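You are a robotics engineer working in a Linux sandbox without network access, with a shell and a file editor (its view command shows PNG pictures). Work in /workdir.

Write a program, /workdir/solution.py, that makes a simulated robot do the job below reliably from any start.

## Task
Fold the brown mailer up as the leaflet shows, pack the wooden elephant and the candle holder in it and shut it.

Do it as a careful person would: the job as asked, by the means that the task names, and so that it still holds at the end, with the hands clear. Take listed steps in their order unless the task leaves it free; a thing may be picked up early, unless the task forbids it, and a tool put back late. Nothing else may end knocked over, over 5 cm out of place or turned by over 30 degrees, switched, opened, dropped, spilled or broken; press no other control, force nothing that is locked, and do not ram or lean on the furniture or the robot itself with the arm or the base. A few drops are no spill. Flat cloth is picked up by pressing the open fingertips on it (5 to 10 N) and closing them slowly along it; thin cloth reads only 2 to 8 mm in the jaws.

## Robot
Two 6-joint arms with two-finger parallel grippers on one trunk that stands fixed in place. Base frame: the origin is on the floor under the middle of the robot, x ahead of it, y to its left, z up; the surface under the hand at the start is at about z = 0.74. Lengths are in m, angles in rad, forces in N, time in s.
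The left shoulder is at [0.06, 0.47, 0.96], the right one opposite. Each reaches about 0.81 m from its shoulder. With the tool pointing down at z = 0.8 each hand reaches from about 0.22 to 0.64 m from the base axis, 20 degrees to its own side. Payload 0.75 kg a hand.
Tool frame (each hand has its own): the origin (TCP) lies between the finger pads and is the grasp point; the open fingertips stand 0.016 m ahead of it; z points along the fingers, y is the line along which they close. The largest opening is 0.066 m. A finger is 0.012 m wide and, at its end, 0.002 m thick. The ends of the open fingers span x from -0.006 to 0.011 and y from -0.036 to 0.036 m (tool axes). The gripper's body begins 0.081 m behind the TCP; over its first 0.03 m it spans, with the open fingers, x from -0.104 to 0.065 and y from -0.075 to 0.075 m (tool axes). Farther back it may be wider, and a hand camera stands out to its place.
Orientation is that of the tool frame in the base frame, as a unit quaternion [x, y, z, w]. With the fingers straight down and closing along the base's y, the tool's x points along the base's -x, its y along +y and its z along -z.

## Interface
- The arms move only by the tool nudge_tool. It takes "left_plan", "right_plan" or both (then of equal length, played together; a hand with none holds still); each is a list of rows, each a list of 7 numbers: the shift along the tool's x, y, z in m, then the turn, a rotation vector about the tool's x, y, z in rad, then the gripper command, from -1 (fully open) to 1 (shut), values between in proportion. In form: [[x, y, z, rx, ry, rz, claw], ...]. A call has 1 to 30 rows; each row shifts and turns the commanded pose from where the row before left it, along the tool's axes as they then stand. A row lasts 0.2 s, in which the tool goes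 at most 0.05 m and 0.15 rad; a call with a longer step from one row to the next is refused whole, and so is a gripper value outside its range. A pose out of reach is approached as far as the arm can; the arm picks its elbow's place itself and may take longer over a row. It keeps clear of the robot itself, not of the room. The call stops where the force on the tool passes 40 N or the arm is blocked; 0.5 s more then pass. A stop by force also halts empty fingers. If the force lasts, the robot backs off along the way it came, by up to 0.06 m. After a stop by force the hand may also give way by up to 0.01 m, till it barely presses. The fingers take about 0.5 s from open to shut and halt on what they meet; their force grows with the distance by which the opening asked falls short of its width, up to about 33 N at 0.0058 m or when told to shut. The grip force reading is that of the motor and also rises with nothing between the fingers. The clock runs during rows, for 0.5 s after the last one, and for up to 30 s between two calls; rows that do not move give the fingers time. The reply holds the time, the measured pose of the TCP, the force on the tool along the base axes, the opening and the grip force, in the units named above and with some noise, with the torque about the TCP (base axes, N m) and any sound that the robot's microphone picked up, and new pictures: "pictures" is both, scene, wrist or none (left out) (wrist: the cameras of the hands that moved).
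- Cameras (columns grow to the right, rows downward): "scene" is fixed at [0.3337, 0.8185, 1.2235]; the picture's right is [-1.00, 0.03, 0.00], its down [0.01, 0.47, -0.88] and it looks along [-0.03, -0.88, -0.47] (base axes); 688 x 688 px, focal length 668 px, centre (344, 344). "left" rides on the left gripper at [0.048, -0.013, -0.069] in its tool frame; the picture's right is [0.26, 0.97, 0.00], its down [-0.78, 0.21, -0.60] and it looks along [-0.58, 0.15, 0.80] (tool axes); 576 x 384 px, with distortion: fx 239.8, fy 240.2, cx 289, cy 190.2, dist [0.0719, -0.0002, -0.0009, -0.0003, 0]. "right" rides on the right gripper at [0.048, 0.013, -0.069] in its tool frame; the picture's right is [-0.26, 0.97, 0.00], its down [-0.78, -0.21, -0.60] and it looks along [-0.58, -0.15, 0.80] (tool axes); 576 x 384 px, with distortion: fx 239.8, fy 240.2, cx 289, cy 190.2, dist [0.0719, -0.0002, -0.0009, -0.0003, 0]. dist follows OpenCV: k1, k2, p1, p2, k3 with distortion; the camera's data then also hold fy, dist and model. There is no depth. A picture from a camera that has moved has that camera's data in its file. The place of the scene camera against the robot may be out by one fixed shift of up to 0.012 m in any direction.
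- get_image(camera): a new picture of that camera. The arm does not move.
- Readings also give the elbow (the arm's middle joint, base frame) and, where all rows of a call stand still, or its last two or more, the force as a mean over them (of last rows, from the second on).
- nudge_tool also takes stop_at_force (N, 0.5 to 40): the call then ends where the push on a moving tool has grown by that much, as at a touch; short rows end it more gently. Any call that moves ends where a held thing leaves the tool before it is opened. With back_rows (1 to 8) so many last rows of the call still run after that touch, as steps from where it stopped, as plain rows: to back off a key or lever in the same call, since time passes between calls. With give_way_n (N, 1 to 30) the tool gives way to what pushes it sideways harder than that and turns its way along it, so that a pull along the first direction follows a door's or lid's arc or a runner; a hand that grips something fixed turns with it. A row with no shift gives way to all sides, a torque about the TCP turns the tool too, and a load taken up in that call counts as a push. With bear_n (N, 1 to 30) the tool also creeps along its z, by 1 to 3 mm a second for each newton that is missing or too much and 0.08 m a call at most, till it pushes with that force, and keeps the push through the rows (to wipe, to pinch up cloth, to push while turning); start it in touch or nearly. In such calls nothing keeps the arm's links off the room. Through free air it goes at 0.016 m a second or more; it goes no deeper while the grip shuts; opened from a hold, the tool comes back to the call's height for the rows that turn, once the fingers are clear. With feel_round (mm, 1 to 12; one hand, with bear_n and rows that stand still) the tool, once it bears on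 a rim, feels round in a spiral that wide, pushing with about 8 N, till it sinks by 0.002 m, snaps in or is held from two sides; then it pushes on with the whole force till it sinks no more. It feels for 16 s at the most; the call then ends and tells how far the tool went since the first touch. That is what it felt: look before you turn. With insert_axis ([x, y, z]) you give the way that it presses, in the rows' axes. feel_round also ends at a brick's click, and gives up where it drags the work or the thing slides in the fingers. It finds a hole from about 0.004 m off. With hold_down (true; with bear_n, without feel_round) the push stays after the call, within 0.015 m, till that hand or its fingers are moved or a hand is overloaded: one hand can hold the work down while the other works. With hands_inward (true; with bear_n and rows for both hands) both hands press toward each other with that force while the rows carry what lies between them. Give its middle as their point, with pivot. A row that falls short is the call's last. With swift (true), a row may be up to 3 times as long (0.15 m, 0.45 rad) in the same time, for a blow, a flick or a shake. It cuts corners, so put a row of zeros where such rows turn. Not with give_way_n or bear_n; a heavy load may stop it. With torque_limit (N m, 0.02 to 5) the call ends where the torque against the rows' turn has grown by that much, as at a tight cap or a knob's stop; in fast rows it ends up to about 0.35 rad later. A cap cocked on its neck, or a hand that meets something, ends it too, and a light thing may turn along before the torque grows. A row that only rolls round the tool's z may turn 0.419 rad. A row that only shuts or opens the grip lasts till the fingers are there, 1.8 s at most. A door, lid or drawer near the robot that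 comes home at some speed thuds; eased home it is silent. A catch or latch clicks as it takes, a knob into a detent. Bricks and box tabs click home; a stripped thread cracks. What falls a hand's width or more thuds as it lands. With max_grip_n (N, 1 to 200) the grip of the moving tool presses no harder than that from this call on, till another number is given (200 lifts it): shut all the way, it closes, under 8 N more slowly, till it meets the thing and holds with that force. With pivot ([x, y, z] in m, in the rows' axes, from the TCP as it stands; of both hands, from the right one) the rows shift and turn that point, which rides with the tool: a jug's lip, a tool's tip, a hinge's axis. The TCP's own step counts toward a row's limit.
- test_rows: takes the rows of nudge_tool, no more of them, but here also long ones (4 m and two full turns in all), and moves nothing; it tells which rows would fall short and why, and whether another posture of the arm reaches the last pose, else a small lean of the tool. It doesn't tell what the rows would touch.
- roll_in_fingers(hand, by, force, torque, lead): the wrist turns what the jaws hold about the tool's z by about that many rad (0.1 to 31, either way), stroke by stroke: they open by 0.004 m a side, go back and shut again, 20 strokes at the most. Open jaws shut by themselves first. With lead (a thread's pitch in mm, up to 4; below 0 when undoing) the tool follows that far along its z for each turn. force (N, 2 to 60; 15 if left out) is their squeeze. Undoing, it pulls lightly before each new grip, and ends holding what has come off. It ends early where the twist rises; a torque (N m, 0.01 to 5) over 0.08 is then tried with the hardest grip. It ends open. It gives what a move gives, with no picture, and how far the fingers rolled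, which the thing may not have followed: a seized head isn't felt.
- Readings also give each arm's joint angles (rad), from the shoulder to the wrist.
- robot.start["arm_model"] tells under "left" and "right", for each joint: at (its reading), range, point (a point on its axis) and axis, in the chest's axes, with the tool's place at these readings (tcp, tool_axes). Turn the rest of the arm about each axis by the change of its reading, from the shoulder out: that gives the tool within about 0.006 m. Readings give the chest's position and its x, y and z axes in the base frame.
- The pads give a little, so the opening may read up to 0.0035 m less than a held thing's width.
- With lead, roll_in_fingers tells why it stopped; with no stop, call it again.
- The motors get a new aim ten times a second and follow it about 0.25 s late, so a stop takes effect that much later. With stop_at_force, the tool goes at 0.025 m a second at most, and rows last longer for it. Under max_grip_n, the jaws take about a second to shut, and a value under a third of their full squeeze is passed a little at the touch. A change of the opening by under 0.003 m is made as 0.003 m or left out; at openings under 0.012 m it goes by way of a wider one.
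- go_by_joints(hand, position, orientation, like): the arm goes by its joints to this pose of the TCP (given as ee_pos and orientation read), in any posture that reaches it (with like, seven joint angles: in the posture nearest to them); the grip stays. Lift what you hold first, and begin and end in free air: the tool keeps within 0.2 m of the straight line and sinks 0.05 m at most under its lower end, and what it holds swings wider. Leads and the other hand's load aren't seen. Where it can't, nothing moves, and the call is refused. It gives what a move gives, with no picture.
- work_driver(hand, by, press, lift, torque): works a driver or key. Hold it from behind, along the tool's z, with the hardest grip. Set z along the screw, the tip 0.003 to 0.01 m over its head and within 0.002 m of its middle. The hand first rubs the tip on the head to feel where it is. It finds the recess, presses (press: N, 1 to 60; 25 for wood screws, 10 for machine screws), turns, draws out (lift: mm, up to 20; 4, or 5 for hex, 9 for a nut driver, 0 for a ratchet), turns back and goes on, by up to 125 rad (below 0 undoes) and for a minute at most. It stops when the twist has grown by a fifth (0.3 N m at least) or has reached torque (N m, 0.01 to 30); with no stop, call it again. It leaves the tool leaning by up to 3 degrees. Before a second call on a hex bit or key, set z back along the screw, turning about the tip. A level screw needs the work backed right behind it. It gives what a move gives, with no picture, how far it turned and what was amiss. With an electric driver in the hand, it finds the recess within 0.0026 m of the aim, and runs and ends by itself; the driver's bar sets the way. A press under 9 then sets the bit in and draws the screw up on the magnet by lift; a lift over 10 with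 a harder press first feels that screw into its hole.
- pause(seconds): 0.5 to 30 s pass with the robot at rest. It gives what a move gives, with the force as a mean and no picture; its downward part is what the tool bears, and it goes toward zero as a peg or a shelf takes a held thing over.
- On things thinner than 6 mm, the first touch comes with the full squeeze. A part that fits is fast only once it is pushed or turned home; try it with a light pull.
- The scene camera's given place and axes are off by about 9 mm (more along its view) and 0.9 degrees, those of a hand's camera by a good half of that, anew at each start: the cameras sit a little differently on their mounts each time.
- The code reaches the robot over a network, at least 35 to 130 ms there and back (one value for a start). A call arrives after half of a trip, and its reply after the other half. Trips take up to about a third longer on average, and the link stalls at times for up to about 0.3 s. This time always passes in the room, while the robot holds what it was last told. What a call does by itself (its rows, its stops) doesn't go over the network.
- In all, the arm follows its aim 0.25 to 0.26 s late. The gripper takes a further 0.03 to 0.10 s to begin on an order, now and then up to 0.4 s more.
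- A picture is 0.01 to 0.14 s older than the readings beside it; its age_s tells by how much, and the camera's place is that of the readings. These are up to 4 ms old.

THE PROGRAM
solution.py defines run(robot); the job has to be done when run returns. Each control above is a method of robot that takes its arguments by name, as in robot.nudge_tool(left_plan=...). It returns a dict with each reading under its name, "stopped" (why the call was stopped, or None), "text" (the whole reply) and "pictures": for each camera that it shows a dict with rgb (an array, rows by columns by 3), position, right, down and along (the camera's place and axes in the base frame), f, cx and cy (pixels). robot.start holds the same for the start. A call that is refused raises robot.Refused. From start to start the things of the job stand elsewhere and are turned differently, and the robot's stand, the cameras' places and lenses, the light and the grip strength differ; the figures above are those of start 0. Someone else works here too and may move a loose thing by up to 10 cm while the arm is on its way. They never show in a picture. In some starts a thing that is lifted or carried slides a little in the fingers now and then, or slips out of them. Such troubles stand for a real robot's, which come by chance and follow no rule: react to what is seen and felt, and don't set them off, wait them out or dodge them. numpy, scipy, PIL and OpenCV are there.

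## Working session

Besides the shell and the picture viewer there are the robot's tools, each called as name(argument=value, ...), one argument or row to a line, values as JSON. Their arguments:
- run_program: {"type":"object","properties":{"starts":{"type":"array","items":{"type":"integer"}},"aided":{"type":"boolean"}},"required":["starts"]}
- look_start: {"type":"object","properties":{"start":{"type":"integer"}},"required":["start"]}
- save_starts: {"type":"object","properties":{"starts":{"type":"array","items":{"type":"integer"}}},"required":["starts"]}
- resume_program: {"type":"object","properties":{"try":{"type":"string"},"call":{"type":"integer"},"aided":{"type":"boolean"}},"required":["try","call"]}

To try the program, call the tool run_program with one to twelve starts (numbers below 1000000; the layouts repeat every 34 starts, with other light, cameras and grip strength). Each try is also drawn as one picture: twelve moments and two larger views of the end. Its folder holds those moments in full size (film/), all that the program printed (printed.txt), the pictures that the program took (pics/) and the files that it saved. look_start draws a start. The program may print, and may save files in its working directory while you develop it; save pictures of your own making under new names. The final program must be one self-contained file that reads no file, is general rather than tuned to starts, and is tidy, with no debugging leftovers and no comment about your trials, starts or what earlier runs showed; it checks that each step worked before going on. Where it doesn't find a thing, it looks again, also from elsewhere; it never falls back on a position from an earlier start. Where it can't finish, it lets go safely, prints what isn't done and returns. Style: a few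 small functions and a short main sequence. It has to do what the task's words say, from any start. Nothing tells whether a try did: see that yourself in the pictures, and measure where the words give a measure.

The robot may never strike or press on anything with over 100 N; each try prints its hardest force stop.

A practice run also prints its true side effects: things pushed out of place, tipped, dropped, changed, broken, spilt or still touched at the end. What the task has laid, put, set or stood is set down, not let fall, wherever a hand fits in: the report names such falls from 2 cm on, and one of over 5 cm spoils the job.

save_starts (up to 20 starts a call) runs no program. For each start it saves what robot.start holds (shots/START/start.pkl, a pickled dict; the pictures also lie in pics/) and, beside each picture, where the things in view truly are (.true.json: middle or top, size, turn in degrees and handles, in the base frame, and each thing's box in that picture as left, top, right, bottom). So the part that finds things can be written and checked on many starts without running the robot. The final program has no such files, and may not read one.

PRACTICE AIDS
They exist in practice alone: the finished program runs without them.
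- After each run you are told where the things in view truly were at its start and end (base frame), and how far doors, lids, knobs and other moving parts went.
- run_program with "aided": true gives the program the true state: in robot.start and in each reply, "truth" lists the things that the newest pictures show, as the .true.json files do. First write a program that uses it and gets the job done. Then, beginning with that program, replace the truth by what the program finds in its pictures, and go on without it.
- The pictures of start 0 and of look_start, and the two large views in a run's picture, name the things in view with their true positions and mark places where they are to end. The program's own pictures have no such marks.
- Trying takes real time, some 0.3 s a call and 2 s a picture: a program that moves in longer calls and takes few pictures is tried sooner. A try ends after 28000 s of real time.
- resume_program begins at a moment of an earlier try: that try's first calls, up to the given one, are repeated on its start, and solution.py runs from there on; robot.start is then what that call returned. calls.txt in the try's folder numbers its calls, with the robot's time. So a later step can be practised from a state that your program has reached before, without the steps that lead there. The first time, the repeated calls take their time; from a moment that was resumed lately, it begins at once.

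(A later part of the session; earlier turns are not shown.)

```bash
cd /workdir; cat src/c_vision.py; cat dev/hook.py; cat dev/extra.txt; cat dev/sum.sh; cat dev/e4.py
```

```text
# ---------------------------------------------------------------- pictures

class Shot:
    """A picture in which card is told from the table by its redness, with its camera's place and axes."""

    def __init__(self, g, side):
        arm, lens = g.arm[side], g.reply['pictures'][NAME[side]]
        p, R = arm.read_pose(g.reply)
        axes = Rotation.from_matrix(np.column_stack([lens[k] for k in ('right', 'down', 'along')])).as_matrix()
        self.side, self.q, self.eye = side, arm.read_joints(g.reply), (R.T @ (lens['position'] - p), R.T @ axes)
        self.K = np.array([[lens['f'], 0, lens['cx'] - 0.5], [0, lens.get('fy', lens['f']), lens['cy'] - 0.5], [0, 0, 1]])
        self.mount_on(arm.errors())
        self.read(cv2.undistort(lens['rgb'], self.K, np.array(lens.get('dist', np.zeros(5)), float)), arm.tints)

    def mount_on(self, errors):
        offset, seat, mount = errors.reshape(3, 6)
        p, R = true_pose(self.side, self.q + offset, seat)
        self.C, self.R = p + R @ (self.eye[0] + mount[:3]), R @ turn_by(mount[3:]) @ self.eye[1]

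    def read(self, rgb, tints):
        log = np.log(cv2.GaussianBlur(rgb.astype('f4'), (0, 0), 0.8) + 4)
        pixels = np.dstack(np.mgrid[:rgb.shape[0], :rgb.shape[1]][::-1])
        x, y = np.moveaxis(self.cast(pixels, 0), 2, 0)
        self.on_table = (x > 0.1) & (x < 0.7) & (abs(y) < 0.7)
        middle = self.on_table & (x > 0.2) & (x < 0.52)
        middle = middle if middle.sum() > 2000 else np.ones_like(middle)
        self.light = log[..., 1] - np.percentile(log[..., 1][middle], 90)
        red = log[..., 0] - log[..., 1]
        counts, levels = np.histogram(red[middle & (self.light > -0.6) & (rgb[..., 0] < 240)], 100, (-0.15, 0.35))
        counts = np.sqrt(np.convolve(counts, np.hanning(9), 'same'))
        tints.append(levels[np.argmax(counts[:-14] + 0.75 * counts[14:])])  # the lower of two peaks
        self.red = red - median_low(tints) - np.clip(tints[-1] - median_low(tints), -0.01, 0.01)
        self.teal = log[..., 1:].min(2) - log[..., 0] > 0.15
        excess = self.red - np.clip(0.025 - 0.058 * self.light, 0.035, 0.085)  # the table, too, is redder in the card's shade
        known = (self.light > np.where(excess > 0, -1.6, -0.85)) & ~self.teal
        known = cv2.morphologyEx(known.astype('u1'), cv2.MORPH_OPEN, np.ones((3, 3)))
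        known = cv2.morphologyEx(known, cv2.MORPH_CLOSE, np.ones((5, 5)))
        self.known = cv2.erode(known, np.ones((5, 5)), borderValue=0)
        self.card = np.clip(excess / 0.025, -1, 1) * self.known
        self.small = cv2.resize(self.card.astype('f4'), None, fx=0.5, fy=0.5, interpolation=cv2.INTER_AREA)

    def project(self, points):
        seen = (points - self.C) @ self.R @ self.K.T
        return seen[..., :2] / np.maximum(seen[..., 2:], 0.02)

    def cast(self, pixels, height):
        """Where the rays of these pixels come down to that height (mm) over the table."""
        rays = (pixels - self.K[:2, 2]) / self.K.diagonal()[:2] @ self.R.T[:2] + self.R[:, 2]
        return self.C[:2] + rays[..., :2] * (TABLE + height / 1000 - self.C[2]) / np.minimum(rays[..., 2:], -1e-3)


def sample(image, pixels):
    return map_coordinates(image, [pixels[..., 1], pixels[..., 0]], order=1, output=float)


def shoot(g, side):
    g.wait(0.5)
    g.call('get_image', camera=NAME[side])
    return Shot(g, side)


def shoot_from(g, side, *views):
    """Pictures of a hand's camera from these places (x, y, height in mm), with the tool's heading and tilt."""
    shots = []
    for x, y, height, heading, tilt in views:
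        R = lean(heading * side, tilt)
        way = Way(np.array([x, y * side, height]) / 1000 + TABLE * UP + R @ [-0.048, 0, 0.069], R, OPEN, None)
        if shots:
            g.jump(side, g.arm[side].posture(way, 1))
        else:
            g.travel(side, way, 1)
        shots.append(shoot(g, side))
    g.park(side)
    return shots


# ---------------------------------------------------------------- fitting the mailer to pictures

HINGES = list(PANELS)[1:]
MOST = {LID: 93, part(LEFT, OUTER): 93, part(RIGHT, OUTER): 93}  # where other panels stop them
ARM_ERRORS = np.array([25, 15, 15, 40, 40, 40, 6, 6, 6, 15, 15, 0, 4, 4, 4, 7, 7, 7]) / 1000  # their likely sizes
SHOT_ERRORS = np.array([0.6, 0.6, 0.6, 2, 2, 2]) / 1000


def trace_rims():
    """Points along every panel's outline with their outward normals, and the half planes of each panel's hull."""
    rims, hulls = [], np.tile([0, 0, -1e3], (len(PANELS), 12, 1))
    for i, panel in enumerate(PANELS.values()):
        for a, b in zip(panel.outline, np.roll(panel.outline, -1, 0)):
            length = np.linalg.norm(b - a)
            d = (b - a) / max(length, 1e-6)
            rims += [(*(a + d * t), -d[1], d[0], i) for t in np.arange(3, length - 2, 4)]
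        planes = np.unique(ConvexHull(panel.outline).equations, axis=0)
        hulls[i, :len(planes)] = planes
    rims = np.array(rims)
    return np.c_[rims[:, :2], 0 * rims[:, 0]], np.c_[rims[:, 2:4], 0 * rims[:, 0]], rims[:, 4].astype(int), hulls


RIM, RIM_OUT, RIM_PANEL, HULLS = trace_rims()


def posed(box, places):
    """The axes and the origin of each panel in the base frame."""
    R, t = (np.array(x) for x in zip(*places.values()))
    return rz(box[2]) @ R, t @ rz(box[2]).T / 1000 + [box[0], box[1], TABLE]


def carried(pose, panel, points):
    return np.einsum('nij,nj->ni', pose[0][panel], points) / 1000 + pose[1][panel]


def edges(shot, pose, chosen=slice(None)):
    """The rim points that show: panel, place on it, pixel, outward direction there, and whether card lies behind."""
    R, t = pose
    panel, rim, out = RIM_PANEL[chosen], RIM[chosen], RIM_OUT[chosen]
    eye = np.einsum('pji,pj->pi', R, shot.C - t) * 1000
    across = np.cross(np.cross(UP, out), eye[panel] - rim)
    across *= (np.sign((across * out).sum(1)) / (np.linalg.norm(across, axis=1) + 1e-9))[:, None]
    rim = rim + 1.5 * np.sign(across[:, 2:]) * UP
    beyond = carried(pose, panel, rim + 2.5 * across)
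    rays = (beyond - shot.C) @ R * 1000
    share = -eye[:, 2:] / (rays[..., 2] + 1e-9)
    hits = eye[:, None, :2] + share[..., None] * rays[..., :2]
    hit = ((hits @ HULLS[..., :2].transpose(0, 2, 1) + HULLS[:, None, :, 2]).max(2) < 1) & (share > 0)
    depth = np.where(hit, (share - 1) * np.linalg.norm(rays[0], axis=1), np.inf).min(0)
    pixel = shot.project(carried(pose, panel, rim))
    normal = shot.project(beyond) - pixel
    normal /= np.linalg.norm(normal, axis=1, keepdims=True) + 1e-9
    shows = (depth > 10) & (sample(shot.known, pixel) > 0.5) & ((beyond - shot.C) @ shot.R[:, 2] > 0.03)
    return panel[shows], rim[shows], pixel[shows], normal[shows], np.isfinite(depth[shows])


def edge_strength(shot, pixel, normal, inner, steps):
    """How much each step (pixels) outward from each point looks like the card's edge, from 0 to about 1."""
    def profile(image, shift):
        return sample(image, pixel[:, None] + (steps + shift)[:, None] * normal[:, None])

    shade = np.tanh(np.abs(profile(shot.light, -1) - profile(shot.light, 1)) / 0.25)
    colour = (profile(shot.card, -1.5) - profile(shot.card, 1.5)) / 2
    return np.where(inner[:, None], shade, colour) * (profile(shot.known, -2) * profile(shot.known, 2) > 0.9)


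def cover(shots, pose):
    """Card pixels less table pixels within the mailer's outline."""
    corners = [np.c_[panel.outline, 0 * panel.outline[:, 0]] @ R.T / 1000 + t for panel, R, t in zip(PANELS.values(), *pose)]
    cuts, corners, total = np.cumsum([len(c) for c in corners])[:-1], np.vstack(corners), 0
    for shot in shots:
        mask = np.zeros(shot.small.shape, 'u1')
        for outline in np.split(((shot.project(corners) - 0.5) * 8).astype('i4'), cuts):
            cv2.fillPoly(mask, [outline], 1, shift=4)
        total += 4 * cv2.sumElems(cv2.copyTo(shot.small, mask))[0]
    return total


def match(shots, box, fold):
    pose = posed(box, folded(fold))
    total = cover(shots, pose)
    for shot in shots:
        _, _, pixel, normal, inner = edges(shot, pose)
        total += 10 * (edge_strength(shot, pixel, normal, inner, np.arange(-2, 2.1)).max(1) - 0.4).sum()
    return total


def shift_to_fit(shots, box, fold, size):
    """Step the mailer's pose, in ever smaller steps from that size (m), to where it covers the most card."""
    places = folded(fold)
    best = cover(shots, posed(box, places))
    while size > 0.001:
        tries = box + np.vstack([np.eye(3), -np.eye(3)]) * size * [1, 1, 6]
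        scores = [cover(shots, posed(b, places)) for b in tries]
        if max(scores) > best:
            box, best = tries[np.argmax(scores)], max(scores)
        else:
            size /= 2
    return box


def scan_table(shots, fold):
    """The mailer's pose, wherever it lies before the robot."""
    places = folded(fold)
    grid = np.mgrid[0.18:0.5:0.04, -0.24:0.25:0.04, -1:1.1:0.25].reshape(3, -1).T
    best = grid[np.argsort([cover(shots, posed(box, places)) for box in grid])[-5:]]
    return max((shift_to_fit(shots, box, fold, 0.02) for box in best), key=lambda box: cover(shots, posed(box, places)))


def scan_hinges(shots, box, fold, hinges, cost=1):
    """Swing each of these hinges in turn to where it matches best, at that cost for each degree."""
    fold = dict(fold)
    for span, step in (170, 6), (12, 2):
        box = shift_to_fit(shots, box, fold, 0.004)
        for hinge in hinges:
            now = fold[hinge]
            tries = [a for a in now + np.arange(-span // step, span // step + 1) * step if -45 < a < MOST.get(hinge, 135)]
            fold[hinge] = max(tries, key=lambda a: match(shots, box, {**fold, hinge: a}) - cost * abs(a - now))
    return box, fold


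def edge_errors(shot, state, reach, free):
    """How far (pixels) the edges lie from where the state puts them, weights for that, and its change with the state."""
    def pose_at(z):
        shot.mount_on(z[-18:])
        return posed(z[:3], folded(dict(zip(HINGES, z[3:]))))

    panel, rim, pixel, normal, inner = edges(shot, pose_at(state))
    steps = np.arange(-reach, reach + 0.01, 0.25)
    strength = edge_strength(shot, pixel, normal, inner, steps)
    strength = np.maximum(strength - 0.8 * strength.max(1, keepdims=True), 0) * (strength > 0.35)
    found = strength.any(1)
    strength *= np.abs(steps - steps[strength.argmax(1)][:, None]) < 3
    errors = strength @ steps / (strength.sum(1) + 1e-9)
    weights = found * np.where(inner, 0.1, 0.5) / (1 + (errors / max(1, reach / 3)) ** 2)
    slopes = np.zeros((len(pixel), len(state)))
    for i in np.flatnonzero(free):
        pose = pose_at(state + 1e-5 * np.eye(len(state))[i])
        slopes[:, i] = ((shot.project(carried(pose, panel, rim)) - pixel) * normal).sum(1) / 1e-5
    pose_at(state)
    return errors, weights, slopes, (found & (abs(errors) < 2))[~inner]


def fit_edges(g, shots, hinge_slack, arm_slack=0, reaches=(10, 8, 6, 4, 3, 3)):
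    """Fit pose, hinges and, if they are given slack, the arms' errors to the edges; gives the share of edges found."""
    x = np.r_[g.box, [g.fold[h] for h in HINGES], g.arm[LEFT].errors(), g.arm[RIGHT].errors(), np.zeros(6 * len(shots))]
    slack = np.r_[0.03, 0.03, 0.2, hinge_slack, np.tile(arm_slack * ARM_ERRORS, 2), np.tile(SHOT_ERRORS, len(shots))]
    unit, shared = np.eye(len(x)), 3 + len(HINGES)
    likely = np.r_[x[:shared], np.zeros(len(x) - shared)]
    for reach in reaches:
        A, b, found = unit.copy(), np.divide(likely - x, slack, out=0 * x, where=slack > 0), []
        for i, shot in enumerate(shots):
            own = np.vstack([unit[:shared], unit[shared + 18 * (shot.side == RIGHT):][:18]])
            own[-6:] += unit[shared + 36 + 6 * i:][:6]
            errors, weights, slopes, near = edge_errors(shot, own @ x, reach, own @ slack)
            J = slopes @ own * slack
            A, b = A + J.T * weights @ J, b + J.T * weights @ errors
            found += near.tolist()
        x += slack * np.linalg.solve(A, b)
    g.box, g.fold = x[:3], dict(zip(HINGES, x[3:shared]))
    if arm_slack:
        for side, errors in zip(NAME, x[shared:shared + 36].reshape(2, 18)):
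            g.arm[side].recalibrate(errors)
    return sum(found) / max(len(found), 60)


def fit_hinges(g, moved):
    return fit_edges(g, g.shots, [0 if hinge in g.locked else 10 if hinge in moved else 1.5 for hinge in HINGES])


def fit_expected(g, box, fold, expected):
    """Find the mailer near that pose, whether or not the hinges have moved as expected."""
    folds = [fold, {**fold, **expected}][:1 + bool(expected)]
    states = [scan_hinges(g.shots, box, fold, expected) for fold in folds]
    g.box, g.fold = max(states, key=lambda state: match(g.shots, *state))
    return fit_hinges(g, expected)


def fit_others(g, expected):
    """Find the flaps that have been moved unawares."""
    fold = g.fold
    flaps = [hinge for hinge in HINGES if hinge not in g.locked and (hinge in expected or not hinge.endswith((TOP, INNER)))]
    g.box, g.fold = scan_hinges(g.shots, g.box, fold, flaps, 3)
    return fit_hinges(g, [hinge for hinge in flaps if hinge in expected or g.fold[hinge] != fold[hinge]])


def look(g, expected=None):
    """Update the mailer's pose and hinge angles from fresh pictures, and take more where they don't agree with it."""
    free, x = [side for side in NAME if side != g.holder], np.clip(1000 * g.box[0] + 15, 300, 390)
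    beside, before = (x, 195, 290, -92, 3), (250, 150, 320, -48, 3)
    high, low = (300, 240, 400, -75, 8), (x - 30, 260, 170, -85, 22)
    expected = {hinge: angle for hinge, angle in (expected or {}).items() if hinge not in g.locked}
    box, fold, g.shots = g.box, g.fold, []
    first = (beside, low) if expected.get(LID, 0) > 80 else (beside, before)[:3 - len(free)]
    for views, enough in (first, 0.72), ((high, before), 0.6):
        for side in free:
            g.shots += shoot_from(g, side, *views)
        found = fit_expected(g, box, fold, expected)
        if found < 0.6:
            found = fit_expected(g, scan_table(g.shots[-3:], {**fold, **expected}), fold, expected)
        if found < 0.8:
            found = fit_others(g, expected)
        if found > enough:
            return
    raise Unfinished('find the mailer')


def survey(g):
    """Find the flat blank, and learn from its outline how far each hand truly is from where it is read."""
    views = ((330, 110, 300, -95, 8), (330, 200, 290, -92, 3), (250, 150, 320, -48, 3), (290, 80, 230, -10, -20),
             (270, 60, 190, -50, -15), (300, 200, 170, -90, 30), (380, 60, 220, -130, 0), (290, 20, 170, -55, 10),
             (380, 170, 190, -125, 30), (290, 190, 190, -55, 32))
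    g.park(LEFT, RIGHT)
    for _ in range(3):
        shots = shoot_from(g, LEFT, *views) + shoot_from(g, RIGHT, *views)
        g.box = shift_to_fit(shots, scan_table(shots[:2] + shots[len(views):][:2], g.fold), g.fold, 0.01)
        if fit_edges(g, shots, np.zeros(len(HINGES)), 1, (30, 25, 20, 15, 10, 6, 4, 3, 3)) > 0.75:
            return
        for arm in g.arm.values():
            arm.recalibrate(np.zeros(18))
    raise Unfinished('find the flat mailer')


# ---------------------------------------------------------------- finding the things to pack

# Size and width in the jaws (mm), the turn from the outline's main axis to the body's, and the place (v) in the mailer.
Thing = namedtuple('Thing', 'name size grip skew berth')
HOLDER = Thing('candle holder', (53, 53, 20), (45, 58), 0, -29)
ELEPHANT = Thing('wooden elephant', (86, 52, 17), (18, 56), 12, 35)
THINGS = HOLDER, ELEPHANT


def sight(shot, thing, least=0.5):
    """The thing's middle and heading, if at least that share of it shows, by its colour, over the table."""
    colour = shot.teal & (shot.light > -2.2) if thing is HOLDER else (shot.red > 0.27) & (shot.light + shot.red > -1)
    mask = cv2.morphologyEx((colour & shot.on_table).astype('u1'), cv2.MORPH_OPEN, np.ones((2, 2)), anchor=(0, 0))
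    count, labels = cv2.connectedComponents(cv2.dilate(mask, np.ones((7, 7))))
    sizes = np.bincount(labels[mask > 0], minlength=count)
    if sizes.max() < 40:
        return None
    points = shot.cast(np.argwhere((labels == sizes.argmax()) & colour)[:, ::-1], thing.size[2] / 2)
    longest = np.linalg.eigh(np.cov(points.T))[1][:, 1]
    heading = np.degrees(np.arctan2(longest[1], longest[0])) + thing.skew
    axes = rz(rad(heading))[:2, :2]
    low, high = (points @ axes).min(0), (points @ axes).max(0)
    if not least < np.prod((high - low) * 1000 / thing.size[:2]) < 2.2:
        return None
    return axes @ (low + high) / 2, heading


def search(g, thing):
    """Look over the table, beginning on the side where the thing belongs, until it shows."""
    first = np.sign(thing.berth)
    for view in (340, 470, 380, -90, -12), (340, 220, 380, -90, -8), (380, 330, 380, 0, -28), (280, 100, 380, -30, -10):
        for side in first, -first:
            seen = side != g.holder and sight(shoot_from(g, side, view)[0], thing)
            if seen:
                return seen
    raise Unfinished(f'find the {thing.name}')


def is_inside(g, spot):
    return np.all(np.abs((spot - g.box[:2]) @ rz(g.box[2])[:2, :2]) < [0.05, 0.075])


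def is_packed(g, thing):
    return any(seen and is_inside(g, seen[0]) for seen in (sight(shot, thing, 0.2) for shot in g.shots))

# ======== dev hooks
import pickle,sys,time,base64
np.set_printoptions(precision=4,suppress=True,linewidth=200)
OUT=open('out.txt','w');ALL=open('all.txt','w');LOG=[];DATA=[];T0=time.time()
def say(*a): _print(*a,file=OUT,flush=True);_print(*a,file=ALL,flush=True)
_print=print
def print(*a): say('>>',*a);_print(*a)
SHORT={'front wall':'F','back wall':'B','left front ear':'lfe','right front ear':'rfe','left back ear':'lbe','right back ear':'rbe','left outer wall':'lo','left wall top':'lt','left inner wall':'li','right outer wall':'ro','right wall top':'rt','right inner wall':'ri','lid':'lid','left lid wing':'lw','right lid wing':'rw','tuck flap':'tk'}
CENTRE={'front wall':(-89.5,0),'back wall':(89.6,0),'lid':(177.4,0),'tuck flap':(261.8,0)}
for s_ in NAME:
    for k_,(u_,v_) in {'outer wall':(0,123.9),'wall top':(0,157.8),'inner wall':(0,191.1),'back ear':(88.3,116),'front ear':(-88.4,116),'lid wing':(178.4,104.4)}.items(): CENTRE[part(s_,k_)]=(u_,v_*s_)
def truth(r): return {t['name'].replace('brown mailer ',''):t for t in r.get('truth',[])}
def true_box(T,fold):
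    A=[(0,0,0)] if 'brown mailer' in T else [];B=[T['brown mailer']['centre']] if A else []
    for k,c in CENTRE.items():
        ch=[k]
        while PANELS[ch[-1]].parent!='floor': ch.append(PANELS[ch[-1]].parent)
        if all(x in T for x in ch): A.append(on_panel(fold,k,(*c,0))/1000);B.append(T[k]['centre'])
    if len(A)<3: return np.array([*T['brown mailer']['centre'][:2],rad(T['brown mailer']['yaw']+90)])
    A=np.array(A)[:,:2]@[1,1j];B=np.array(B)[:,:2]@[1,1j];a=np.angle(((B-B.mean())*np.conj(A-A.mean())).sum());t=B.mean()-A.mean()*np.exp(1j*a);return np.array([t.real,t.imag,a])
def mine(g,p):
    x,y,a=g.warp;q=rz(a)[:2,:2]@(np.array(p[:2])-[.33,0])+[.33+x,y];return np.r_[q,p[2]+a] if len(p)>2 else q
_call=Rig.call
def call(g,tool,**kw):
    g.n=getattr(g,'n',0)+1;g.reply={k:v for k,v in g.reply.items() if k!='truth'}
    f=sys._getframe(1)
    while f.f_code.co_filename!=call.__code__.co_filename or f.f_code.co_name in('play','move','go','braced','jump','park','travel','grip','wait','shoot','shoot_from','<lambda>'): f=f.f_back
    tag=f'{f.f_code.co_name}:{f.f_lineno}'
    try: why=_call(g,tool,**kw)
    except g.robot.Refused as e: _print(f'#{g.n} {tag} refused',str(e)[:100],file=ALL);raise
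    r=g.reply;o=f'#{g.n} {tag}';big=0
    if tool=='get_image':
        g.seen=getattr(g,'seen',{});g.seen.update(truth(r))
    else:
        for s,a in g.arm.items():
            if a.name+'_plan' in kw:
                e=(true_pose(s,a.read_joints(r)+a.offset,a.seat)[0]-a.way.p)*1000;big=max(big,abs(e).max()*(len(kw[a.name+'_plan'])<30))
                o+=f" |{a.name[0]} e{e.round().astype(int)} F{np.round(r[a.name+'_wrist_force']).astype(int)} w{g.opening(s):.0f}"
        x=[l[:100] for l in r['text'].split('\n') if not l.startswith(('time','left_','right_','chest','left joints','right joints','stop'))]
        T=truth(r);now={SHORT[k]:round(T[k]['now']) for k in SHORT if k in T};old=getattr(g,'told',{});ch={k:v for k,v in now.items() if abs(v-old.get(k,0))>2};g.told=dict(old,**ch)
        o+=' '+why[:110]+' '.join(x)+' || '+' '.join(f'{k}={v}' for k,v in ch.items())
        say(o) if why or x or big>12 else _print(o,file=ALL,flush=True)
    LOG.append(dict(n=g.n,tag=tag,time=r.get('time'),reply={k:v for k,v in r.items() if k not in('pictures','text')}))
    return why
Rig.call=call
def keep(g,what):
    if LOG: LOG[-1]['state']=pickle.dumps({k:({s:dict(a.__dict__,way=tuple(a.way)) for s,a in v.items()} if k=='arm' else v) for k,v in g.__dict__.items() if k not in('robot','reply','shots','taken')})
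def foldline(f,old={}): return ' '.join(f'{SHORT[k]}={v:.0f}' for k,v in f.items() if abs(v-old.get(k,0))>2)
_run=run
def run(robot):
    try:
        if STATE:
            g=Rig(robot);d=pickle.loads(base64.b64decode(STATE))
            for s,a in d.pop('arm').items(): g.arm[s].__dict__.update(a,way=Way(*a['way']))
            g.__dict__.update(d);main(g)
        else: _run(robot)
    except Exception as e:
        import traceback; say(repr(e),[f.name+':'+str(f.lineno) for f in traceback.extract_tb(e.__traceback__)])
    say('real time %.0f'%(time.time()-T0),'sim',[r['time'] for r in LOG if r['time']][-1:]);pickle.dump(LOG,open('log.pkl','wb'));pickle.dump(DATA,open('data.pkl','wb'))
dev/vislog.py
#!/bin/bash
# sum.sh run : unusual lines only
for d in /workdir/runs/$1*; do echo "== ${d##*/}"; grep -v 'left the tool' $d/out.txt | grep -v 'look q\(8[2-9]\|9[0-9]\|100\) [^/]*$' | grep -v 'crease_back.*B=14\|heard: click, click\|look q[89].* r\?l\?[a-z]*=.*[lr]t=9[0-9]/8[78]\|look q[89][0-9] 3[56]. -\?[0-9] -\?[0-9]   [lr]w=[89]./9.$\|^real time\|folded, packed' | cut -c1-200; done
def main(g):
    for s in NAME: g.arm[s].tints=[]
    def on_lid(lid, back, tilt, gap, force=0, shift=(0, 0, 0)):
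        at = on_panel({BACK: 90, LID: lid}, LID, (234.6 - back, 22, -1.5)) + shift
        return g.way(LEFT, at, ry(-rad(tilt)) @ lean(-90, 30), gap, 1, down(force), (8.5, 0, 16))
    def astride(lid, tuck, back, ahead, force=5, spare=0, off=0):
        fold = {BACK: 90, LID: lid, TUCK: tuck}
        span = on_panel(fold, LID, (234.6 - back, 0, -1.5)) - on_panel(fold, TUCK, (234.6 + ahead, 0, -1.5))
        tilt, gap = np.degrees(np.arctan2(span[2], span[0])), np.linalg.norm(span)
        shift = span / gap * spare / 2 + ([0, 0.6, 0] - ry(-rad(tilt)) @ lean(-90, 30)[:, 2]) * off
        return on_lid(lid, back, tilt, min(OPEN, gap + spare), force, shift)
    let_go(g)
    first=(0,90,24,42)
    g.travel(LEFT, astride(*first, 0, 16, 65), 1)
    g.go(LEFT, astride(*first, 0, 16, 40), astride(*first, 3, 16), astride(*first, 3))
    g.go(LEFT, astride(15,95,32,42),on_lid(30,44,25,OPEN,3),on_lid(45,44,10,OPEN,3),on_lid(60,44,10,OPEN,4),on_lid(75,44,10,OPEN,5),on_lid(90,44,10,OPEN,10),step=8)
    g.wait(6)
    g.go(LEFT, on_lid(90, 44, 10, OPEN), on_lid(90, 44, 10, OPEN, shift=70 * UP));g.park(LEFT);g.wait(3)
    look(g,{LID: 90, TUCK: 88})
    ensure_fold(g, 'shut the lid', lambda: shut(g), 82, {LID: 90, TUCK: 88})
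```

```bash
cd /workdir; ls runs | tail -20; for d in runs/088*; do echo $d; cat $d/out.txt | cut -c1-220 | tail -30; done; grep -h 'shut:' runs/084*/all.txt | grep -n '' | cut -c1-160 | head -60
```

```text
079_start32
079_start33
080_start31
081_start31
082_start31
083_start31
084_start31
084_start35
084_start37
084_start40
084_start42
084_start45
084_start48
084_start54
084_start57
084_start66
085_start57
086_start57
087_start57
088_start57
runs/088_start57
#732 let_go:910 |r e[-25   1 110] F[ 2  1 -5] w23  || 
#744 look q90 360 1 0   F=90
#748 main:1537 |l e[ 7 -4 25] F[-2  9 34] w66  || lid=20 tk=82
#767 look q89 313 -8 0   lid=10 tk=50/52
#771 take_front:874 |l e[  4 -11  24] F[-4  2 22] w27  || F=86 B=84 lid=25 lw=98
#772 take_front:875 |l e[15 -9 27] F[ 1  5 20] w3  || lid=22
#773 take_front:887 |l e[  1 -20  36] F[-8 -3 30] w2  || 
#782 look q73,74 360 -25 -6 E[-2  1 -1] tilt 6 F=90/85 lid=7/20 lw=110/101
#795 look q83 365 -4 -10   F=90 tk=61/50 lw=110/94
#821 look q95 363 -16 -9   lid=83 tk=105/95 lw=110/95
real time 1038 sim [1416.4]
1:#796 shut:1283  || 
2:#797 shut:1283  || 
3:#798 shut:1284 |l e[ 0  3 -1] F[-2  3  3] w51  || lid=4 tk=87
4:#799 shut:1285 |l e[-1  1  1] F[ 6 -5  0] w39  || B=91 lid=54 tk=121
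5:#800 shut:1286 |l e[-1  1 -3] F[-6  7  4] w44  || lid=73 tk=102
6:#801 shut:1287 |l e[-2  3 -5] F[2 0 3] w66  || lid=79 tk=99
7:#802 shut:1291 |l e[-2  3 -4] F[ 0  4 13] w66  || lid=91 tk=88
8:#803 shut:1292  || 
9:#804 shut:1293 |l e[ 0  1 -2] F[ 0  0 -5] w66  || 
10:#805 shut:1294  || 
11:#806 shut:1295  || 
12:#769 shut:1283  || 
13:#770 shut:1283  || 
14:#771 shut:1284 |l e[0 1 0] F[2 0 4] w51  || lid=5 tk=88
15:#772 shut:1285 |l e[-2  1  1] F[ 0 -2  2] w38 stopped in row 14 (left hand): the held thing left the tool; the commanded pose is now the measured one || B=91
16:#773 shut:1285 |l e[-2  1  0] F[ 4 -4  1] w38 |r e[-1 -2 -3] F[4 3 2] w66  || 
17:#774 shut:1286 |l e[ 1  2 -6] F[-5  6  4] w41  || lid=78 tk=100
18:#775 shut:1287 |l e[-2  3 -8] F[ 2 -2  4] w66  || lid=83 tk=96
19:#776 shut:1291 |l e[ 0  3 -2] F[-3  7 18] w66  || lid=92 tk=88
20:#777 shut:1292  || 
21:#778 shut:1293 |l e[-2  0 -4] F[ 0  0 -6] w66  || 
22:#779 shut:1294  || 
23:#780 shut:1295  || 
24:#770 shut:1283  || 
25:#771 shut:1283  || 
26:#772 shut:1284 |l e[-1  1 -3] F[-10   9   1] w51  || lid=5 tk=88
27:#773 shut:1285 |l e[-2  1  2] F[ 5 -7  1] w39  || lid=54 tk=118
28:#774 shut:1286 |l e[-1  2 -4] F[-5  6  4] w44  || lid=75 tk=102
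29:#775 shut:1287 |l e[-1  3 -5] F[ 2 -1  3] w66  || lid=79 tk=99
30:#776 shut:1291 |l e[-2  3 -4] F[-3  5 13] w66  || lid=91 tk=88
31:#777 shut:1292  || 
32:#778 shut:1293 |l e[ 1  1 -1] F[-1  1 -5] w66  || 
33:#779 shut:1294  || 
34:#780 shut:1295  || 
35:#749 shut:1283  || 
36:#750 shut:1283  || 
37:#751 shut:1284 |l e[-1  4 -1] F[-7  8  2] w51  || lid=5 tk=87
38:#752 shut:1285 |l e[-1  0 -1] F[ 6 -7  1] w39  || lid=56 tk=120
39:#753 shut:1286 |l e[ 0  1 -2] F[-4  6  5] w43  || lid=74 tk=102
40:#754 shut:1287 |l e[-1  2 -4] F[ 2 -3  3] w66  || lid=79 tk=99
41:#755 shut:1291 |l e[-2  4 -3] F[ 0  3 14] w66  || lid=91 tk=88
42:#756 shut:1292  || 
43:#757 shut:1293 |l e[ 0  1 -2] F[ 0  0 -6] w66  || 
44:#758 shut:1294  || 
45:#759 shut:1295  || 
46:#745 shut:1283  || 
47:#746 shut:1283  || 
48:#747 shut:1284 |l e[-3  2 -3] F[-10   9   2] w50  || lid=5 tk=89
49:#748 shut:1285 |l e[-1  0  3] F[ 4 -6  1] w39  || B=91 lid=53 tk=122
50:#749 shut:1286 |l e[-1  1 -2] F[-5  6  4] w42  || lid=74 tk=102
51:#750 shut:1287 |l e[ 0  3 -5] F[ 2 -2  3] w66  || lid=79 tk=99
52:#751 shut:1291 |l e[-1  4 -3] F[ 1  2 16] w66  || lid=91 tk=88
53:#752 shut:1292  || 
54:#753 shut:1293 |l e[-1 -1 -1] F[-1  1 -6] w66  || 
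55:#754 shut:1294  || 
56:#755 shut:1295  || 
57:#769 shut:1283  || 
58:#770 shut:1283  || 
59:#771 shut:1284 |l e[ 0  3 -2] F[-8 10  1] w51  || lid=6 tk=86
60:#772 shut:1285 |l e[-1  2  0] F[ 5 -7  1] w39  || B=91 lid=54 tk=121
```

```bash
cd /workdir; ls dev; cat dev/dry2.py; cat dev/vislog.py; ls runs/088*/ runs/088*/film
```

```text
at.sh
base.py
bench.py
cal.pkl
calib.py
check.py
core.py
cover.py
crop.py
data.py
design.py
dry.py
dry2.py
drypick.py
e1.py
e2.py
e3.py
e4.py
e5.py
earfit.py
ears.py
errfit.py
evals.py
evalv.py
extra.txt
feat.py
forces.py
geo.py
holds.py
holdtr.py
hook.py
kp.py
lags.py
last.sh
levels.py
lib0.py
masks.py
mk.sh
model.py
mont.py
moves.py
o.sh
one.py
opt.py
os.sh
packed.py
reach.py
relook.py
resid.py
resid2.py
resid3.py
resid4.py
resid5.py
steps.py
stops.py
sum.sh
templ.py
things.py
tr.py
truthlook.py
vis0.py
vislog.py
# kinematic dry run over layouts: reach, joint limits, platform, hands
import sys,os,pickle,json,glob,numpy as np
from scipy.spatial import cKDTree
os.chdir('/workdir');exec(''.join(open(f'src/{f}.py').read() for f in('a_rig','b_model','c_vision','d_steps')))
_c=open('dev/check.py').read();fk=lambda h,q,full=False:chain(h,q);SIDE={1:1,-1:-1};unit=lambda v:v/np.linalg.norm(v);exec(_c[:_c.index('def paneldist')])
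class Fake:
    Refused=KeyboardInterrupt
    def __init__(s,n): s.start=pickle.load(open(f'shots/{n}/start.pkl','rb'))
def call(g,tool,**kw):
    g.n+=1;r=dict(stopped=None,text='',pictures={})
    for s,a in g.arm.items():
        p,R=tool_pose(s,a.q);r.update({a.name+'_ee_pos':p,a.name+'_orientation':Rotation.from_matrix(R).as_quat(),a.name+'_joint angles':np.insert(a.q,2,0),a.name+'_grip_width':max(a.gap,g.held)/1000})
    g.reply=r;return ''
Rig.call=call
worst={}
def check(g,s,q,gap,other):
    f=sys._getframe(1);names=[]
    while f: names.append((f.f_code.co_name,f.f_lineno));f=f.f_back
    tag=[n for n in names if n[0] not in('aims','move','go','braced','jump','park','travel','grip','<lambda>')][0]
    W=handpts(s,q,1-gap/33)
    def note(k,d,lim):
        if d<lim and d<worst.get((tag,NAME[s][0]+k),(99,))[0]: worst[tag,NAME[s][0]+k]=(round(d),g.layout)
    [note(f'.limit{j+1}'+'-+'[int(q[j]>JOINT_RANGE[j].mean())],np.degrees(min(q[j]-JOINT_RANGE[j,0],JOINT_RANGE[j,1]-q[j])),12) for j in range(6)];note('.elbow',np.degrees(q[2]-ELBOW_BEND),20)
    for k,P in W.items(): note('.'+k+'/plat',np.hypot(np.maximum(P[:,0]-175,0),np.maximum(P[:,2]-830,0)).min(),12)
    if other is not None: note('.hands',cKDTree(np.vstack(list(W.values()))).query(np.vstack(list(handpts(-s,other.q,1-other.gap/33).values())),distance_upper_bound=30)[0].min(),20)
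_aims=Arm.aims;_jump=Rig.jump
def aims(a,way,count):
    r=_aims(a,way,count);check(G,a.side,a.q,way.gap,G.arm[-a.side] if FULL else None);return r
def jump(g,s,q,splits=3):
    q0=g.arm[s].q;_jump(g,s,q)
    for t in(.5,.75,1): check(g,s,q0+(q-q0)*t,g.arm[s].gap,g.arm[-s] if FULL else None)
Arm.aims=aims;Rig.jump=jump;shoot=lambda g,side=0:None
fit_expected=lambda g,box,fold,w:(g.fold.update(w),1)[1];fit_edges=lambda *a:1;scan_table=lambda *a:G.box;shift_to_fit=lambda *a:G.box
_search,_ensure,_look=search,ensure,look
def ensure(g,what,done,action,w=None):
    def act():
        g.held=46 if 'aside' in what else 2
        if 'draw' in what or 'slide' in what: g.slides+=1
        try: action()
        except Blocked as e:
            import traceback;print('layout',g.layout,what,e,[f'{f.name}:{f.lineno}' for f in traceback.extract_tb(e.__traceback__)][1:4]);g.park(1,-1)
        if 'aside' in what: g.things[what[8:-6]]=(np.array([.31,.45*np.sign(g.things[what[8:-6]][0][1])]),g.things[what[8:-6]][1])
        if 'pack' in what: g.packed.add(what[9:])
        g.clicks+=2;g.held=2
        if g.left==0: raise StopIteration
        if 'slide' not in what and 'draw' not in what:
            g.left-=1;g.steps+=1
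            if g.steps==g.when:
                a,r=g.rng.uniform(0,6.28),g.rng.uniform(.04,.1);g.box=g.box+[r*np.cos(a),r*np.sin(a),g.rng.uniform(-.45,.45)];g.layout=(g.layout,what,*(g.box*[1000,1000,57.3]).round().astype(int).tolist());g.left=1
    _ensure(g,what,done,act,w)
def search(g,t):
    g.held=46;return g.things[t.name]
sight=lambda s,t:G.things[t.name];is_packed=lambda g,t:t.name in g.packed
MODE=sys.argv[1]
for n in map(int,sys.argv[2:]):
    FULL=MODE=='full';L=n%34 if MODE!='shove' else 0;T={t['name']:t for f in glob.glob(f'shots/{L}/pics/*.true.json') for t in json.load(open(f))['things']}
    G=g=Rig(Fake(L));g.n=g.steps=g.slides=0;g.layout=n;g.held=0;g.packed=set();m=T['brown mailer'];g.box=np.array([*m['centre'][:2],rad(m['yaw']+90)]);g.things={t.name:(np.array(T[t.name]['centre'][:2]),T[t.name]['yaw']) for t in THINGS}
    g.rng=np.random.default_rng(n);g.when=2+n%20 if MODE=='shove' else -1;g.left=99
    try:
        if FULL: survey(g)
        else: g.park(1,-1)
        if MODE=='start': clear_table(g);place(g,.255);print(g.slides,end=' ');continue
        for st in clear_table,raise_front_and_back,fold_ears,fold_sides,pack_things,close_lid: st(g)
        print('calls',g.n)
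        if FULL:
            g.fold.update({LID:54,TUCK:57});shut(g);g.fold.update({LID:75,TUCK:95});shut(g);sight=lambda *a:None
            with suppress(Unfinished): _search(g,HOLDER)
    except StopIteration: pass
    except Unfinished as e: print('UNFINISHED',g.layout,e)
for k,v in worst.items(): print(*k[0],k[1],v)
_init=Shot.__init__;TAKEN=[]
def init(s,g,side):
    _init(s,g,side);lens=g.reply['pictures'][NAME.get(side,'scene')];d={k:v for k,v in s.__dict__.items() if k in('C','R','q','eye','side')};d['lens']={k:v for k,v in lens.items() if k!='rgb'};d['sum']=int(lens['rgb'][::16,::16].sum());TAKEN.append(d);s.d=d;s.g=g
Shot.__init__=init
_survey,_look,_sight,_fit=survey,look,sight,fit_edges;Q=[]
def fit_edges(*a):
    Q.append(_fit(*a));return Q[-1]
def survey(g):
    g.seen=truth(g.reply);TAKEN.clear();Q.clear();g.warp=np.zeros(3)
    try: _survey(g)
    finally:
        T=dict(g.seen);DATA.append(dict(kind='survey',shots=list(TAKEN),T=T,n=g.n))
        if T: box0=true_box(T,g.fold);g.warp=np.r_[0,0,g.box[2]-box0[2]];g.warp[:2]=g.box[:2]-mine(g,box0)[:2]
        say('cal',np.round(Q,2),(g.box*[1000,1000,57.3]).round(1),'warp',(g.warp*[1000,1000,57.3]).round(1),*[np.degrees(g.arm[s].offset).round(1) for s in NAME]);keep(g,'cal')
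def look(g,expected=None):
    g.seen={};TAKEN.clear();Q.clear();box,old=g.box,dict(g.fold)
    try: _look(g,expected)
    finally:
        T=dict(g.seen);w=expected or {};tf={**g.fold,**{k:T[k]['now'] for k in HINGES if k in T}}
        DATA.append(dict(kind='look',shots=list(TAKEN),T=T,n=g.n,watched=w,prior=(box,old),post=(g.box,dict(g.fold)),holder=g.holder))
        e=((g.box-mine(g,true_box(T,tf)))*[1000,1000,57.3]).round().astype(int) if 'brown mailer' in T else ''
        say(f'#{g.n} look','q'+','.join('%.0f'%(q*100) for q in Q),*(g.box*[1000,1000,57.3]).round().astype(int),f'E{e}' if len(e) and abs(e).max()>1 else '','tilt %d'%T['brown mailer']['tilt'] if T.get('brown mailer',{}).get('tilt',0)>1 else '',
            *[f'{SHORT[k]}={v:.0f}'+(f'/{tf[k]:.0f}' if abs(v-tf[k])>2.5 else '') for k,v in g.fold.items() if abs(v-tf[k])>6 or k in w and(abs(v-old[k])>2 or k==next(iter(w)))]);keep(g,'look')
def sight(shot,thing,least=.5):
    r=_sight(shot,thing,least);g=shot.g;t=getattr(g,'seen',{}).get(thing.name);DATA.append(dict(kind='thing',name=thing.name,shots=[shot.d],T=dict(getattr(g,'seen',{})),n=g.n,least=least))
    e=None if r is None or not t else np.r_[(r[0]-mine(g,t['centre'][:2]))*1000,(thing is ELEPHANT)*((r[1]-t['yaw']+90)%180-90)].round()
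    bad=least>.3 and (r is None or e is not None and abs(e).max()>6)
    (say if bad else lambda *a:_print(*a,file=ALL))(f'#{g.n} sight',thing.name[:6],shot.side,r and r[0].round(3),'err',e);return r
runs/088_start57/:
all.txt
calls.txt
data.pkl
film
film.png
log.pkl
out.txt
pics
printed.txt
solution.py

runs/088_start57/film:
00_1000s.png
01_1053s.png
02_1053s.png
03_1108s.png
04_1170s.png
05_1170s.png
06_1233s.png
07_1233s.png
08_1302s.png
09_1370s.png
10_1370s.png
11_1416s.png
```

```bash
cd /workdir; grep -v get_image runs/088*/all.txt | sed -n '/#79[5-9]/,$p' | cut -c1-200 | head -40; cat runs/088*/printed.txt | tail -20
```

```text
#795 look:706  || 
#795 look q83 365 -4 -10   F=90 tk=61/50 lw=110/94
#796 shut:1316  || 
#797 shut:1316  || 
#798 shut:1317 |l e[ 1  1 -1] F[ 17 -13   1] w52  || lid=12 tk=81
#799 shut:1318 |l e[-1  1  0] F[ 6 -7  1] w39  || lid=56 tk=117
#800 shut:1319 |l e[-1  1 -3] F[-5  5  3] w44  || lid=74 tk=101
#801 shut:1320 |l e[-1  3 -6] F[ 6 -5  0] w66  || lid=80 tk=98
#802 shut:1324 |l e[2 0 6] F[ 0  6 20] w66  || 
#803 shut:1325  || lid=83 tk=95
#804 shut:1326 |l e[ 0  0 -1] F[ 0  0 -6] w66  || 
#805 shut:1327  || 
#806 shut:1328  || 
#807 look:706  || 
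#808 look:706  || 
#809 look:706  || 
#811 look:706  || 
#812 look:706  || 
#814 look:706  || 
#815 look:706  || 
#816 look:706  || 
#818 look:706  || 
#819 look:706  || 
#821 look:706  || 
#821 look q95 363 -16 -9   lid=83 tk=105/95 lw=110/95
real time 1038 sim [1416.4]
```

View /workdir/runs/088_start57/film.png

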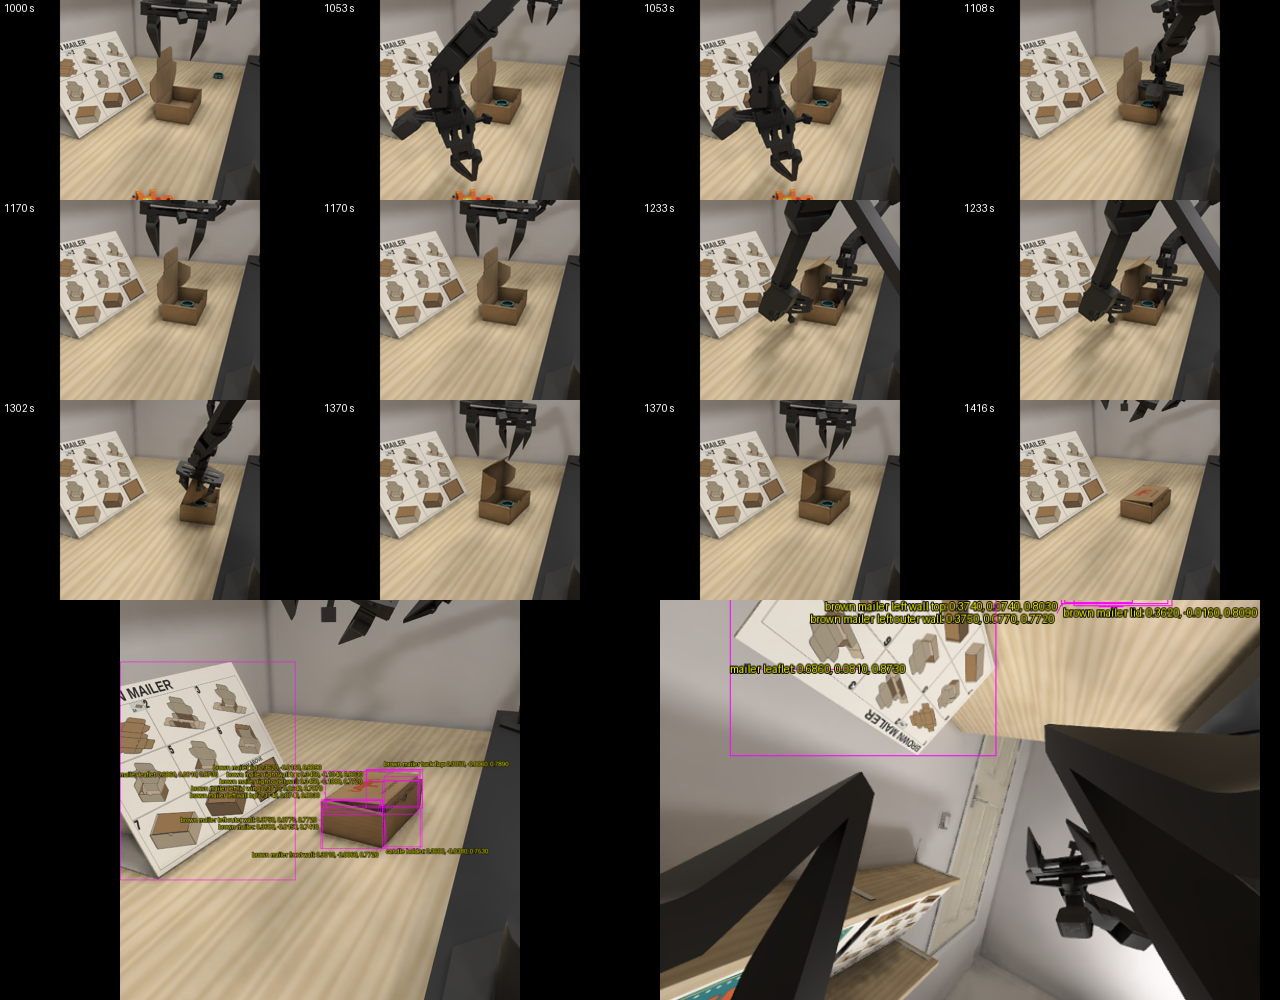

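```bash
cd /workdir; cat dev/packed.py; python dev/packed.py 071 074 077 079 084 2>&1 | tail -50; grep -h -B1 'shut:[0-9]*  || $' runs/07[1479]*/all.txt runs/084*/all.txt | grep 'F\[' | grep 'lid=9\|lid=8[4-9]' | sed 's/.*e\[\(.*\)\] F.*/\1/' | awk '{print $3}' | sort -n | uniq -c
```

```text
# packed.py runs : the things' places in the mailer's frame after packing and at the last sight, and the lag when the lid is pressed
import sys,glob,pickle,numpy as np
for d in sorted(x for a in sys.argv[1:] for x in glob.glob(f'/workdir/runs/{a}*')):
    L=pickle.load(open(d+'/log.pkl','rb'));o=[]
    for n in('wooden elephant','candle holder'):
        P=[]
        for r in L:
            T={t['name']:t for t in r['reply'].get('truth',[])}
            if n in T and 'brown mailer' in T and r['tag'].startswith(('look','fold_','shut','take_f','let_go','hold_f')):
                m=T['brown mailer'];a=np.radians(m['yaw']+90);z=complex(*np.subtract(T[n]['centre'],m['centre'])[:2])*np.exp(-1j*a)*1000
                if abs(z.imag)<90: P.append('%.0f,%.0f'%(z.real,z.imag)+(',%.0f'%((T[n]['yaw']-m['yaw'])%180-90) if n[0]=='w' else ''))
        if P: o.append(f'{n[0]} {P[0]} > {P[-1]}')
    A=[l for l in open(d+'/all.txt') if ' shut:' in l and '|l' in l]
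    print(d[-11:],*o,A[-2].split('|l')[1][:26] if len(A)>1 else '',sep=' | ')
/071_start0 | w 2,39,3 > 1,42,3 | c 0,-30 > 1,-31 |  e[-1  2 -4] F[ 0  2 17] w
/071_start1 | w -1,31,2 > -1,33,1 | c 5,-29 > 4,-29 |  e[-1  3 -3] F[-3  8 18] w
071_start10 | w 2,30,-1 > 2,33,0 | c 1,-29 > 1,-29 |  e[-1  3 -4] F[ 0  2 15] w
071_start11 | w 1,38,3 > 0,40,4 | c 3,-28 > 4,-29 |  e[-3  3 -4] F[-1  2 13] w
071_start12 | w 2,39,4 > -0,42,4 | c 3,-30 > 3,-32 |  e[ 0  2 -3] F[ 0  4 17] w
071_start13 | 
071_start14 | 
/071_start2 | w 3,37,2 > 3,39,2 | c 2,-30 > 4,-32 |  e[-3  5 -4] F[-1  5 14] w
071_start25 | 
/071_start3 | w -1,32,-1 > -1,35,-1 | c 2,-29 > 5,-30 |  e[ 0  2 -4] F[-2  5 16] w
/071_start8 | w 5,37,1 > 3,39,2 | c 5,-29 > 5,-33 |  e[ 0  3 -2] F[-4  8 18] w
/071_start9 | w -0,38,3 > -0,40,4 | c 1,-30 > 2,-30 |  e[ 0  1 -3] F[-1  4 17] w
074_start13 | w 2,38,1 > -1,39,1 | c 4,-29 > 2,-29 |  e[ 0  1 -3] F[-4  6 19] w
074_start14 | w 2,30,0 > 3,31,0 | c -1,-30 > 0,-30 |  e[-1  4 -3] F[ 1  3 15] w
074_start15 | w 1,39,3 > -1,41,2 | c 3,-29 > 3,-30 |  e[ 0  3 -3] F[ 1  3 17] w
074_start16 | 
074_start17 | w -1,41,3 > -1,44,3 | c 4,-28 > 5,-29 |  e[-1  2 -4] F[-1  4 15] w
074_start18 | w -1,37,3 > -1,39,3 | c 4,-26 > 5,-27 |  e[ 1  1 -3] F[ 0  2 19] w
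074_start19 | 
074_start25 | w 0,32,3 > 0,34,2 | c 1,-30 > 4,-31 |  e[-2  4 -3] F[-1  2 15] w
077_start16 | w 7,38,3 > 7,39,2 | c 0,-29 > 1,-32 |  e[ 0  2 -4] F[ 1  2 16] w
077_start19 | w 7,31,-1 > 7,32,-1 | c 4,-31 > 5,-31 | 
077_start20 | w 3,38,5 > 2,39,4 | c -1,-29 > -1,-28 |  e[-3  4 -5] F[ 0  3 13] w
077_start21 | w 4,39,0 > 3,40,1 | c 1,-27 > 3,-29 |  e[-2  4 -3] F[ 1  1 16] w
077_start22 | w 1,40,2 > -1,42,2 | c 5,-28 > 4,-29 |  e[-1  2 -3] F[ 0  4 17] w
077_start23 | w 3,33,-1 > 4,36,-1 | c 3,-29 > 3,-29 |  e[-1  2 -3] F[ 0  3 16] w
077_start24 | w 3,31,-2 > 1,33,-3 | c 5,-28 > 5,-28 |  e[ 0  1 -3] F[-2  6 18] w
077_start26 | w 2,31,0 > 1,34,0 | c 1,-29 > 2,-29 |  e[-1  4 -3] F[-2  6 18] w
079_start19 | w 3,33,1 > 1,36,0 | c 5,-27 > 2,-29 |  e[ 0  3 -4] F[-3  6 16] w
079_start21 | w 1,38,1 > 1,40,1 | c 2,-30 > 2,-33 |  e[-1  3 -2] F[ 0  2 16] w
079_start24 | w 2,31,1 > 0,32,1 | c 4,-28 > 3,-31 |  e[ 0  1 -3] F[ 0  4 17] w
079_start27 | w 0,39,3 > -2,42,3 | c 6,-29 > 6,-31 |  e[-1  4 -3] F[ 0  4 16] w
079_start28 | w 2,37,0 > -0,38,0 | c 2,-29 > 1,-33 |  e[ 0  3 -3] F[-1  6 18] w
079_start29 | w 6,30,-2 > 4,32,-2 | c 1,-31 > 1,-32 |  e[-3  4 -5] F[ 0  4 14] w
079_start30 | w 0,39,4 > -1,42,3 | c 2,-28 > 2,-30 |  e[ 0  2 -4] F[-1  4 18] w
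079_start31 | 
079_start32 | w 0,30,1 > -1,32,0 | c 5,-30 > 3,-31 |  e[-3  5 -3] F[-1  2 15] w
079_start33 | w 1,32,-1 > 0,34,-2 | c 2,-30 > 1,-32 |  e[ 0  3 -5] F[ 1  2 15] w
084_start31 | w 2,39,4 > 3,42,4 | c 5,-32 > 6,-33 |  e[-2  3 -4] F[ 0  4 13] w
084_start35 | w 5,31,-1 > 2,34,-1 | c 0,-30 > -1,-34 |  e[ 0  3 -2] F[-3  7 18] w
084_start37 | w 1,31,0 > 1,34,0 | c 3,-28 > 2,-29 |  e[-2  3 -4] F[-3  5 13] w
084_start40 | w 5,36,0 > 3,38,0 | c 1,-30 > 2,-32 |  e[-2  4 -3] F[ 0  3 14] w
084_start42 | w 5,37,5 > 2,39,5 | c 3,-26 > 0,-29 |  e[-1  4 -3] F[ 1  2 16] w
084_start45 | w 0,37,3 > 1,39,3 | c 5,-30 > 5,-31 |  e[-3  4 -4] F[ 0  3 15] w
084_start48 | w 1,31,-1 > 1,34,-1 | c 2,-28 > 2,-29 |  e[-2  4 -4] F[ 1  2 15] w
084_start54 | w 2,38,2 > -2,41,3 | c 4,-29 > 2,-31 |  e[ 0  4 -4] F[ 0  3 18] w
084_start57 | w 2,32,0 > 2,34,0 | c 3,-29 > 3,-30 |  e[-1  2 -4] F[ 0  3 17] w
084_start66 | w 2,32,-3 > 1,35,-3 | c 0,-28 > 0,-29 |  e[ 0  3 -3] F[-3  8 17] w
      3 -5
     15 -4
     20 -3
      3 -2
```

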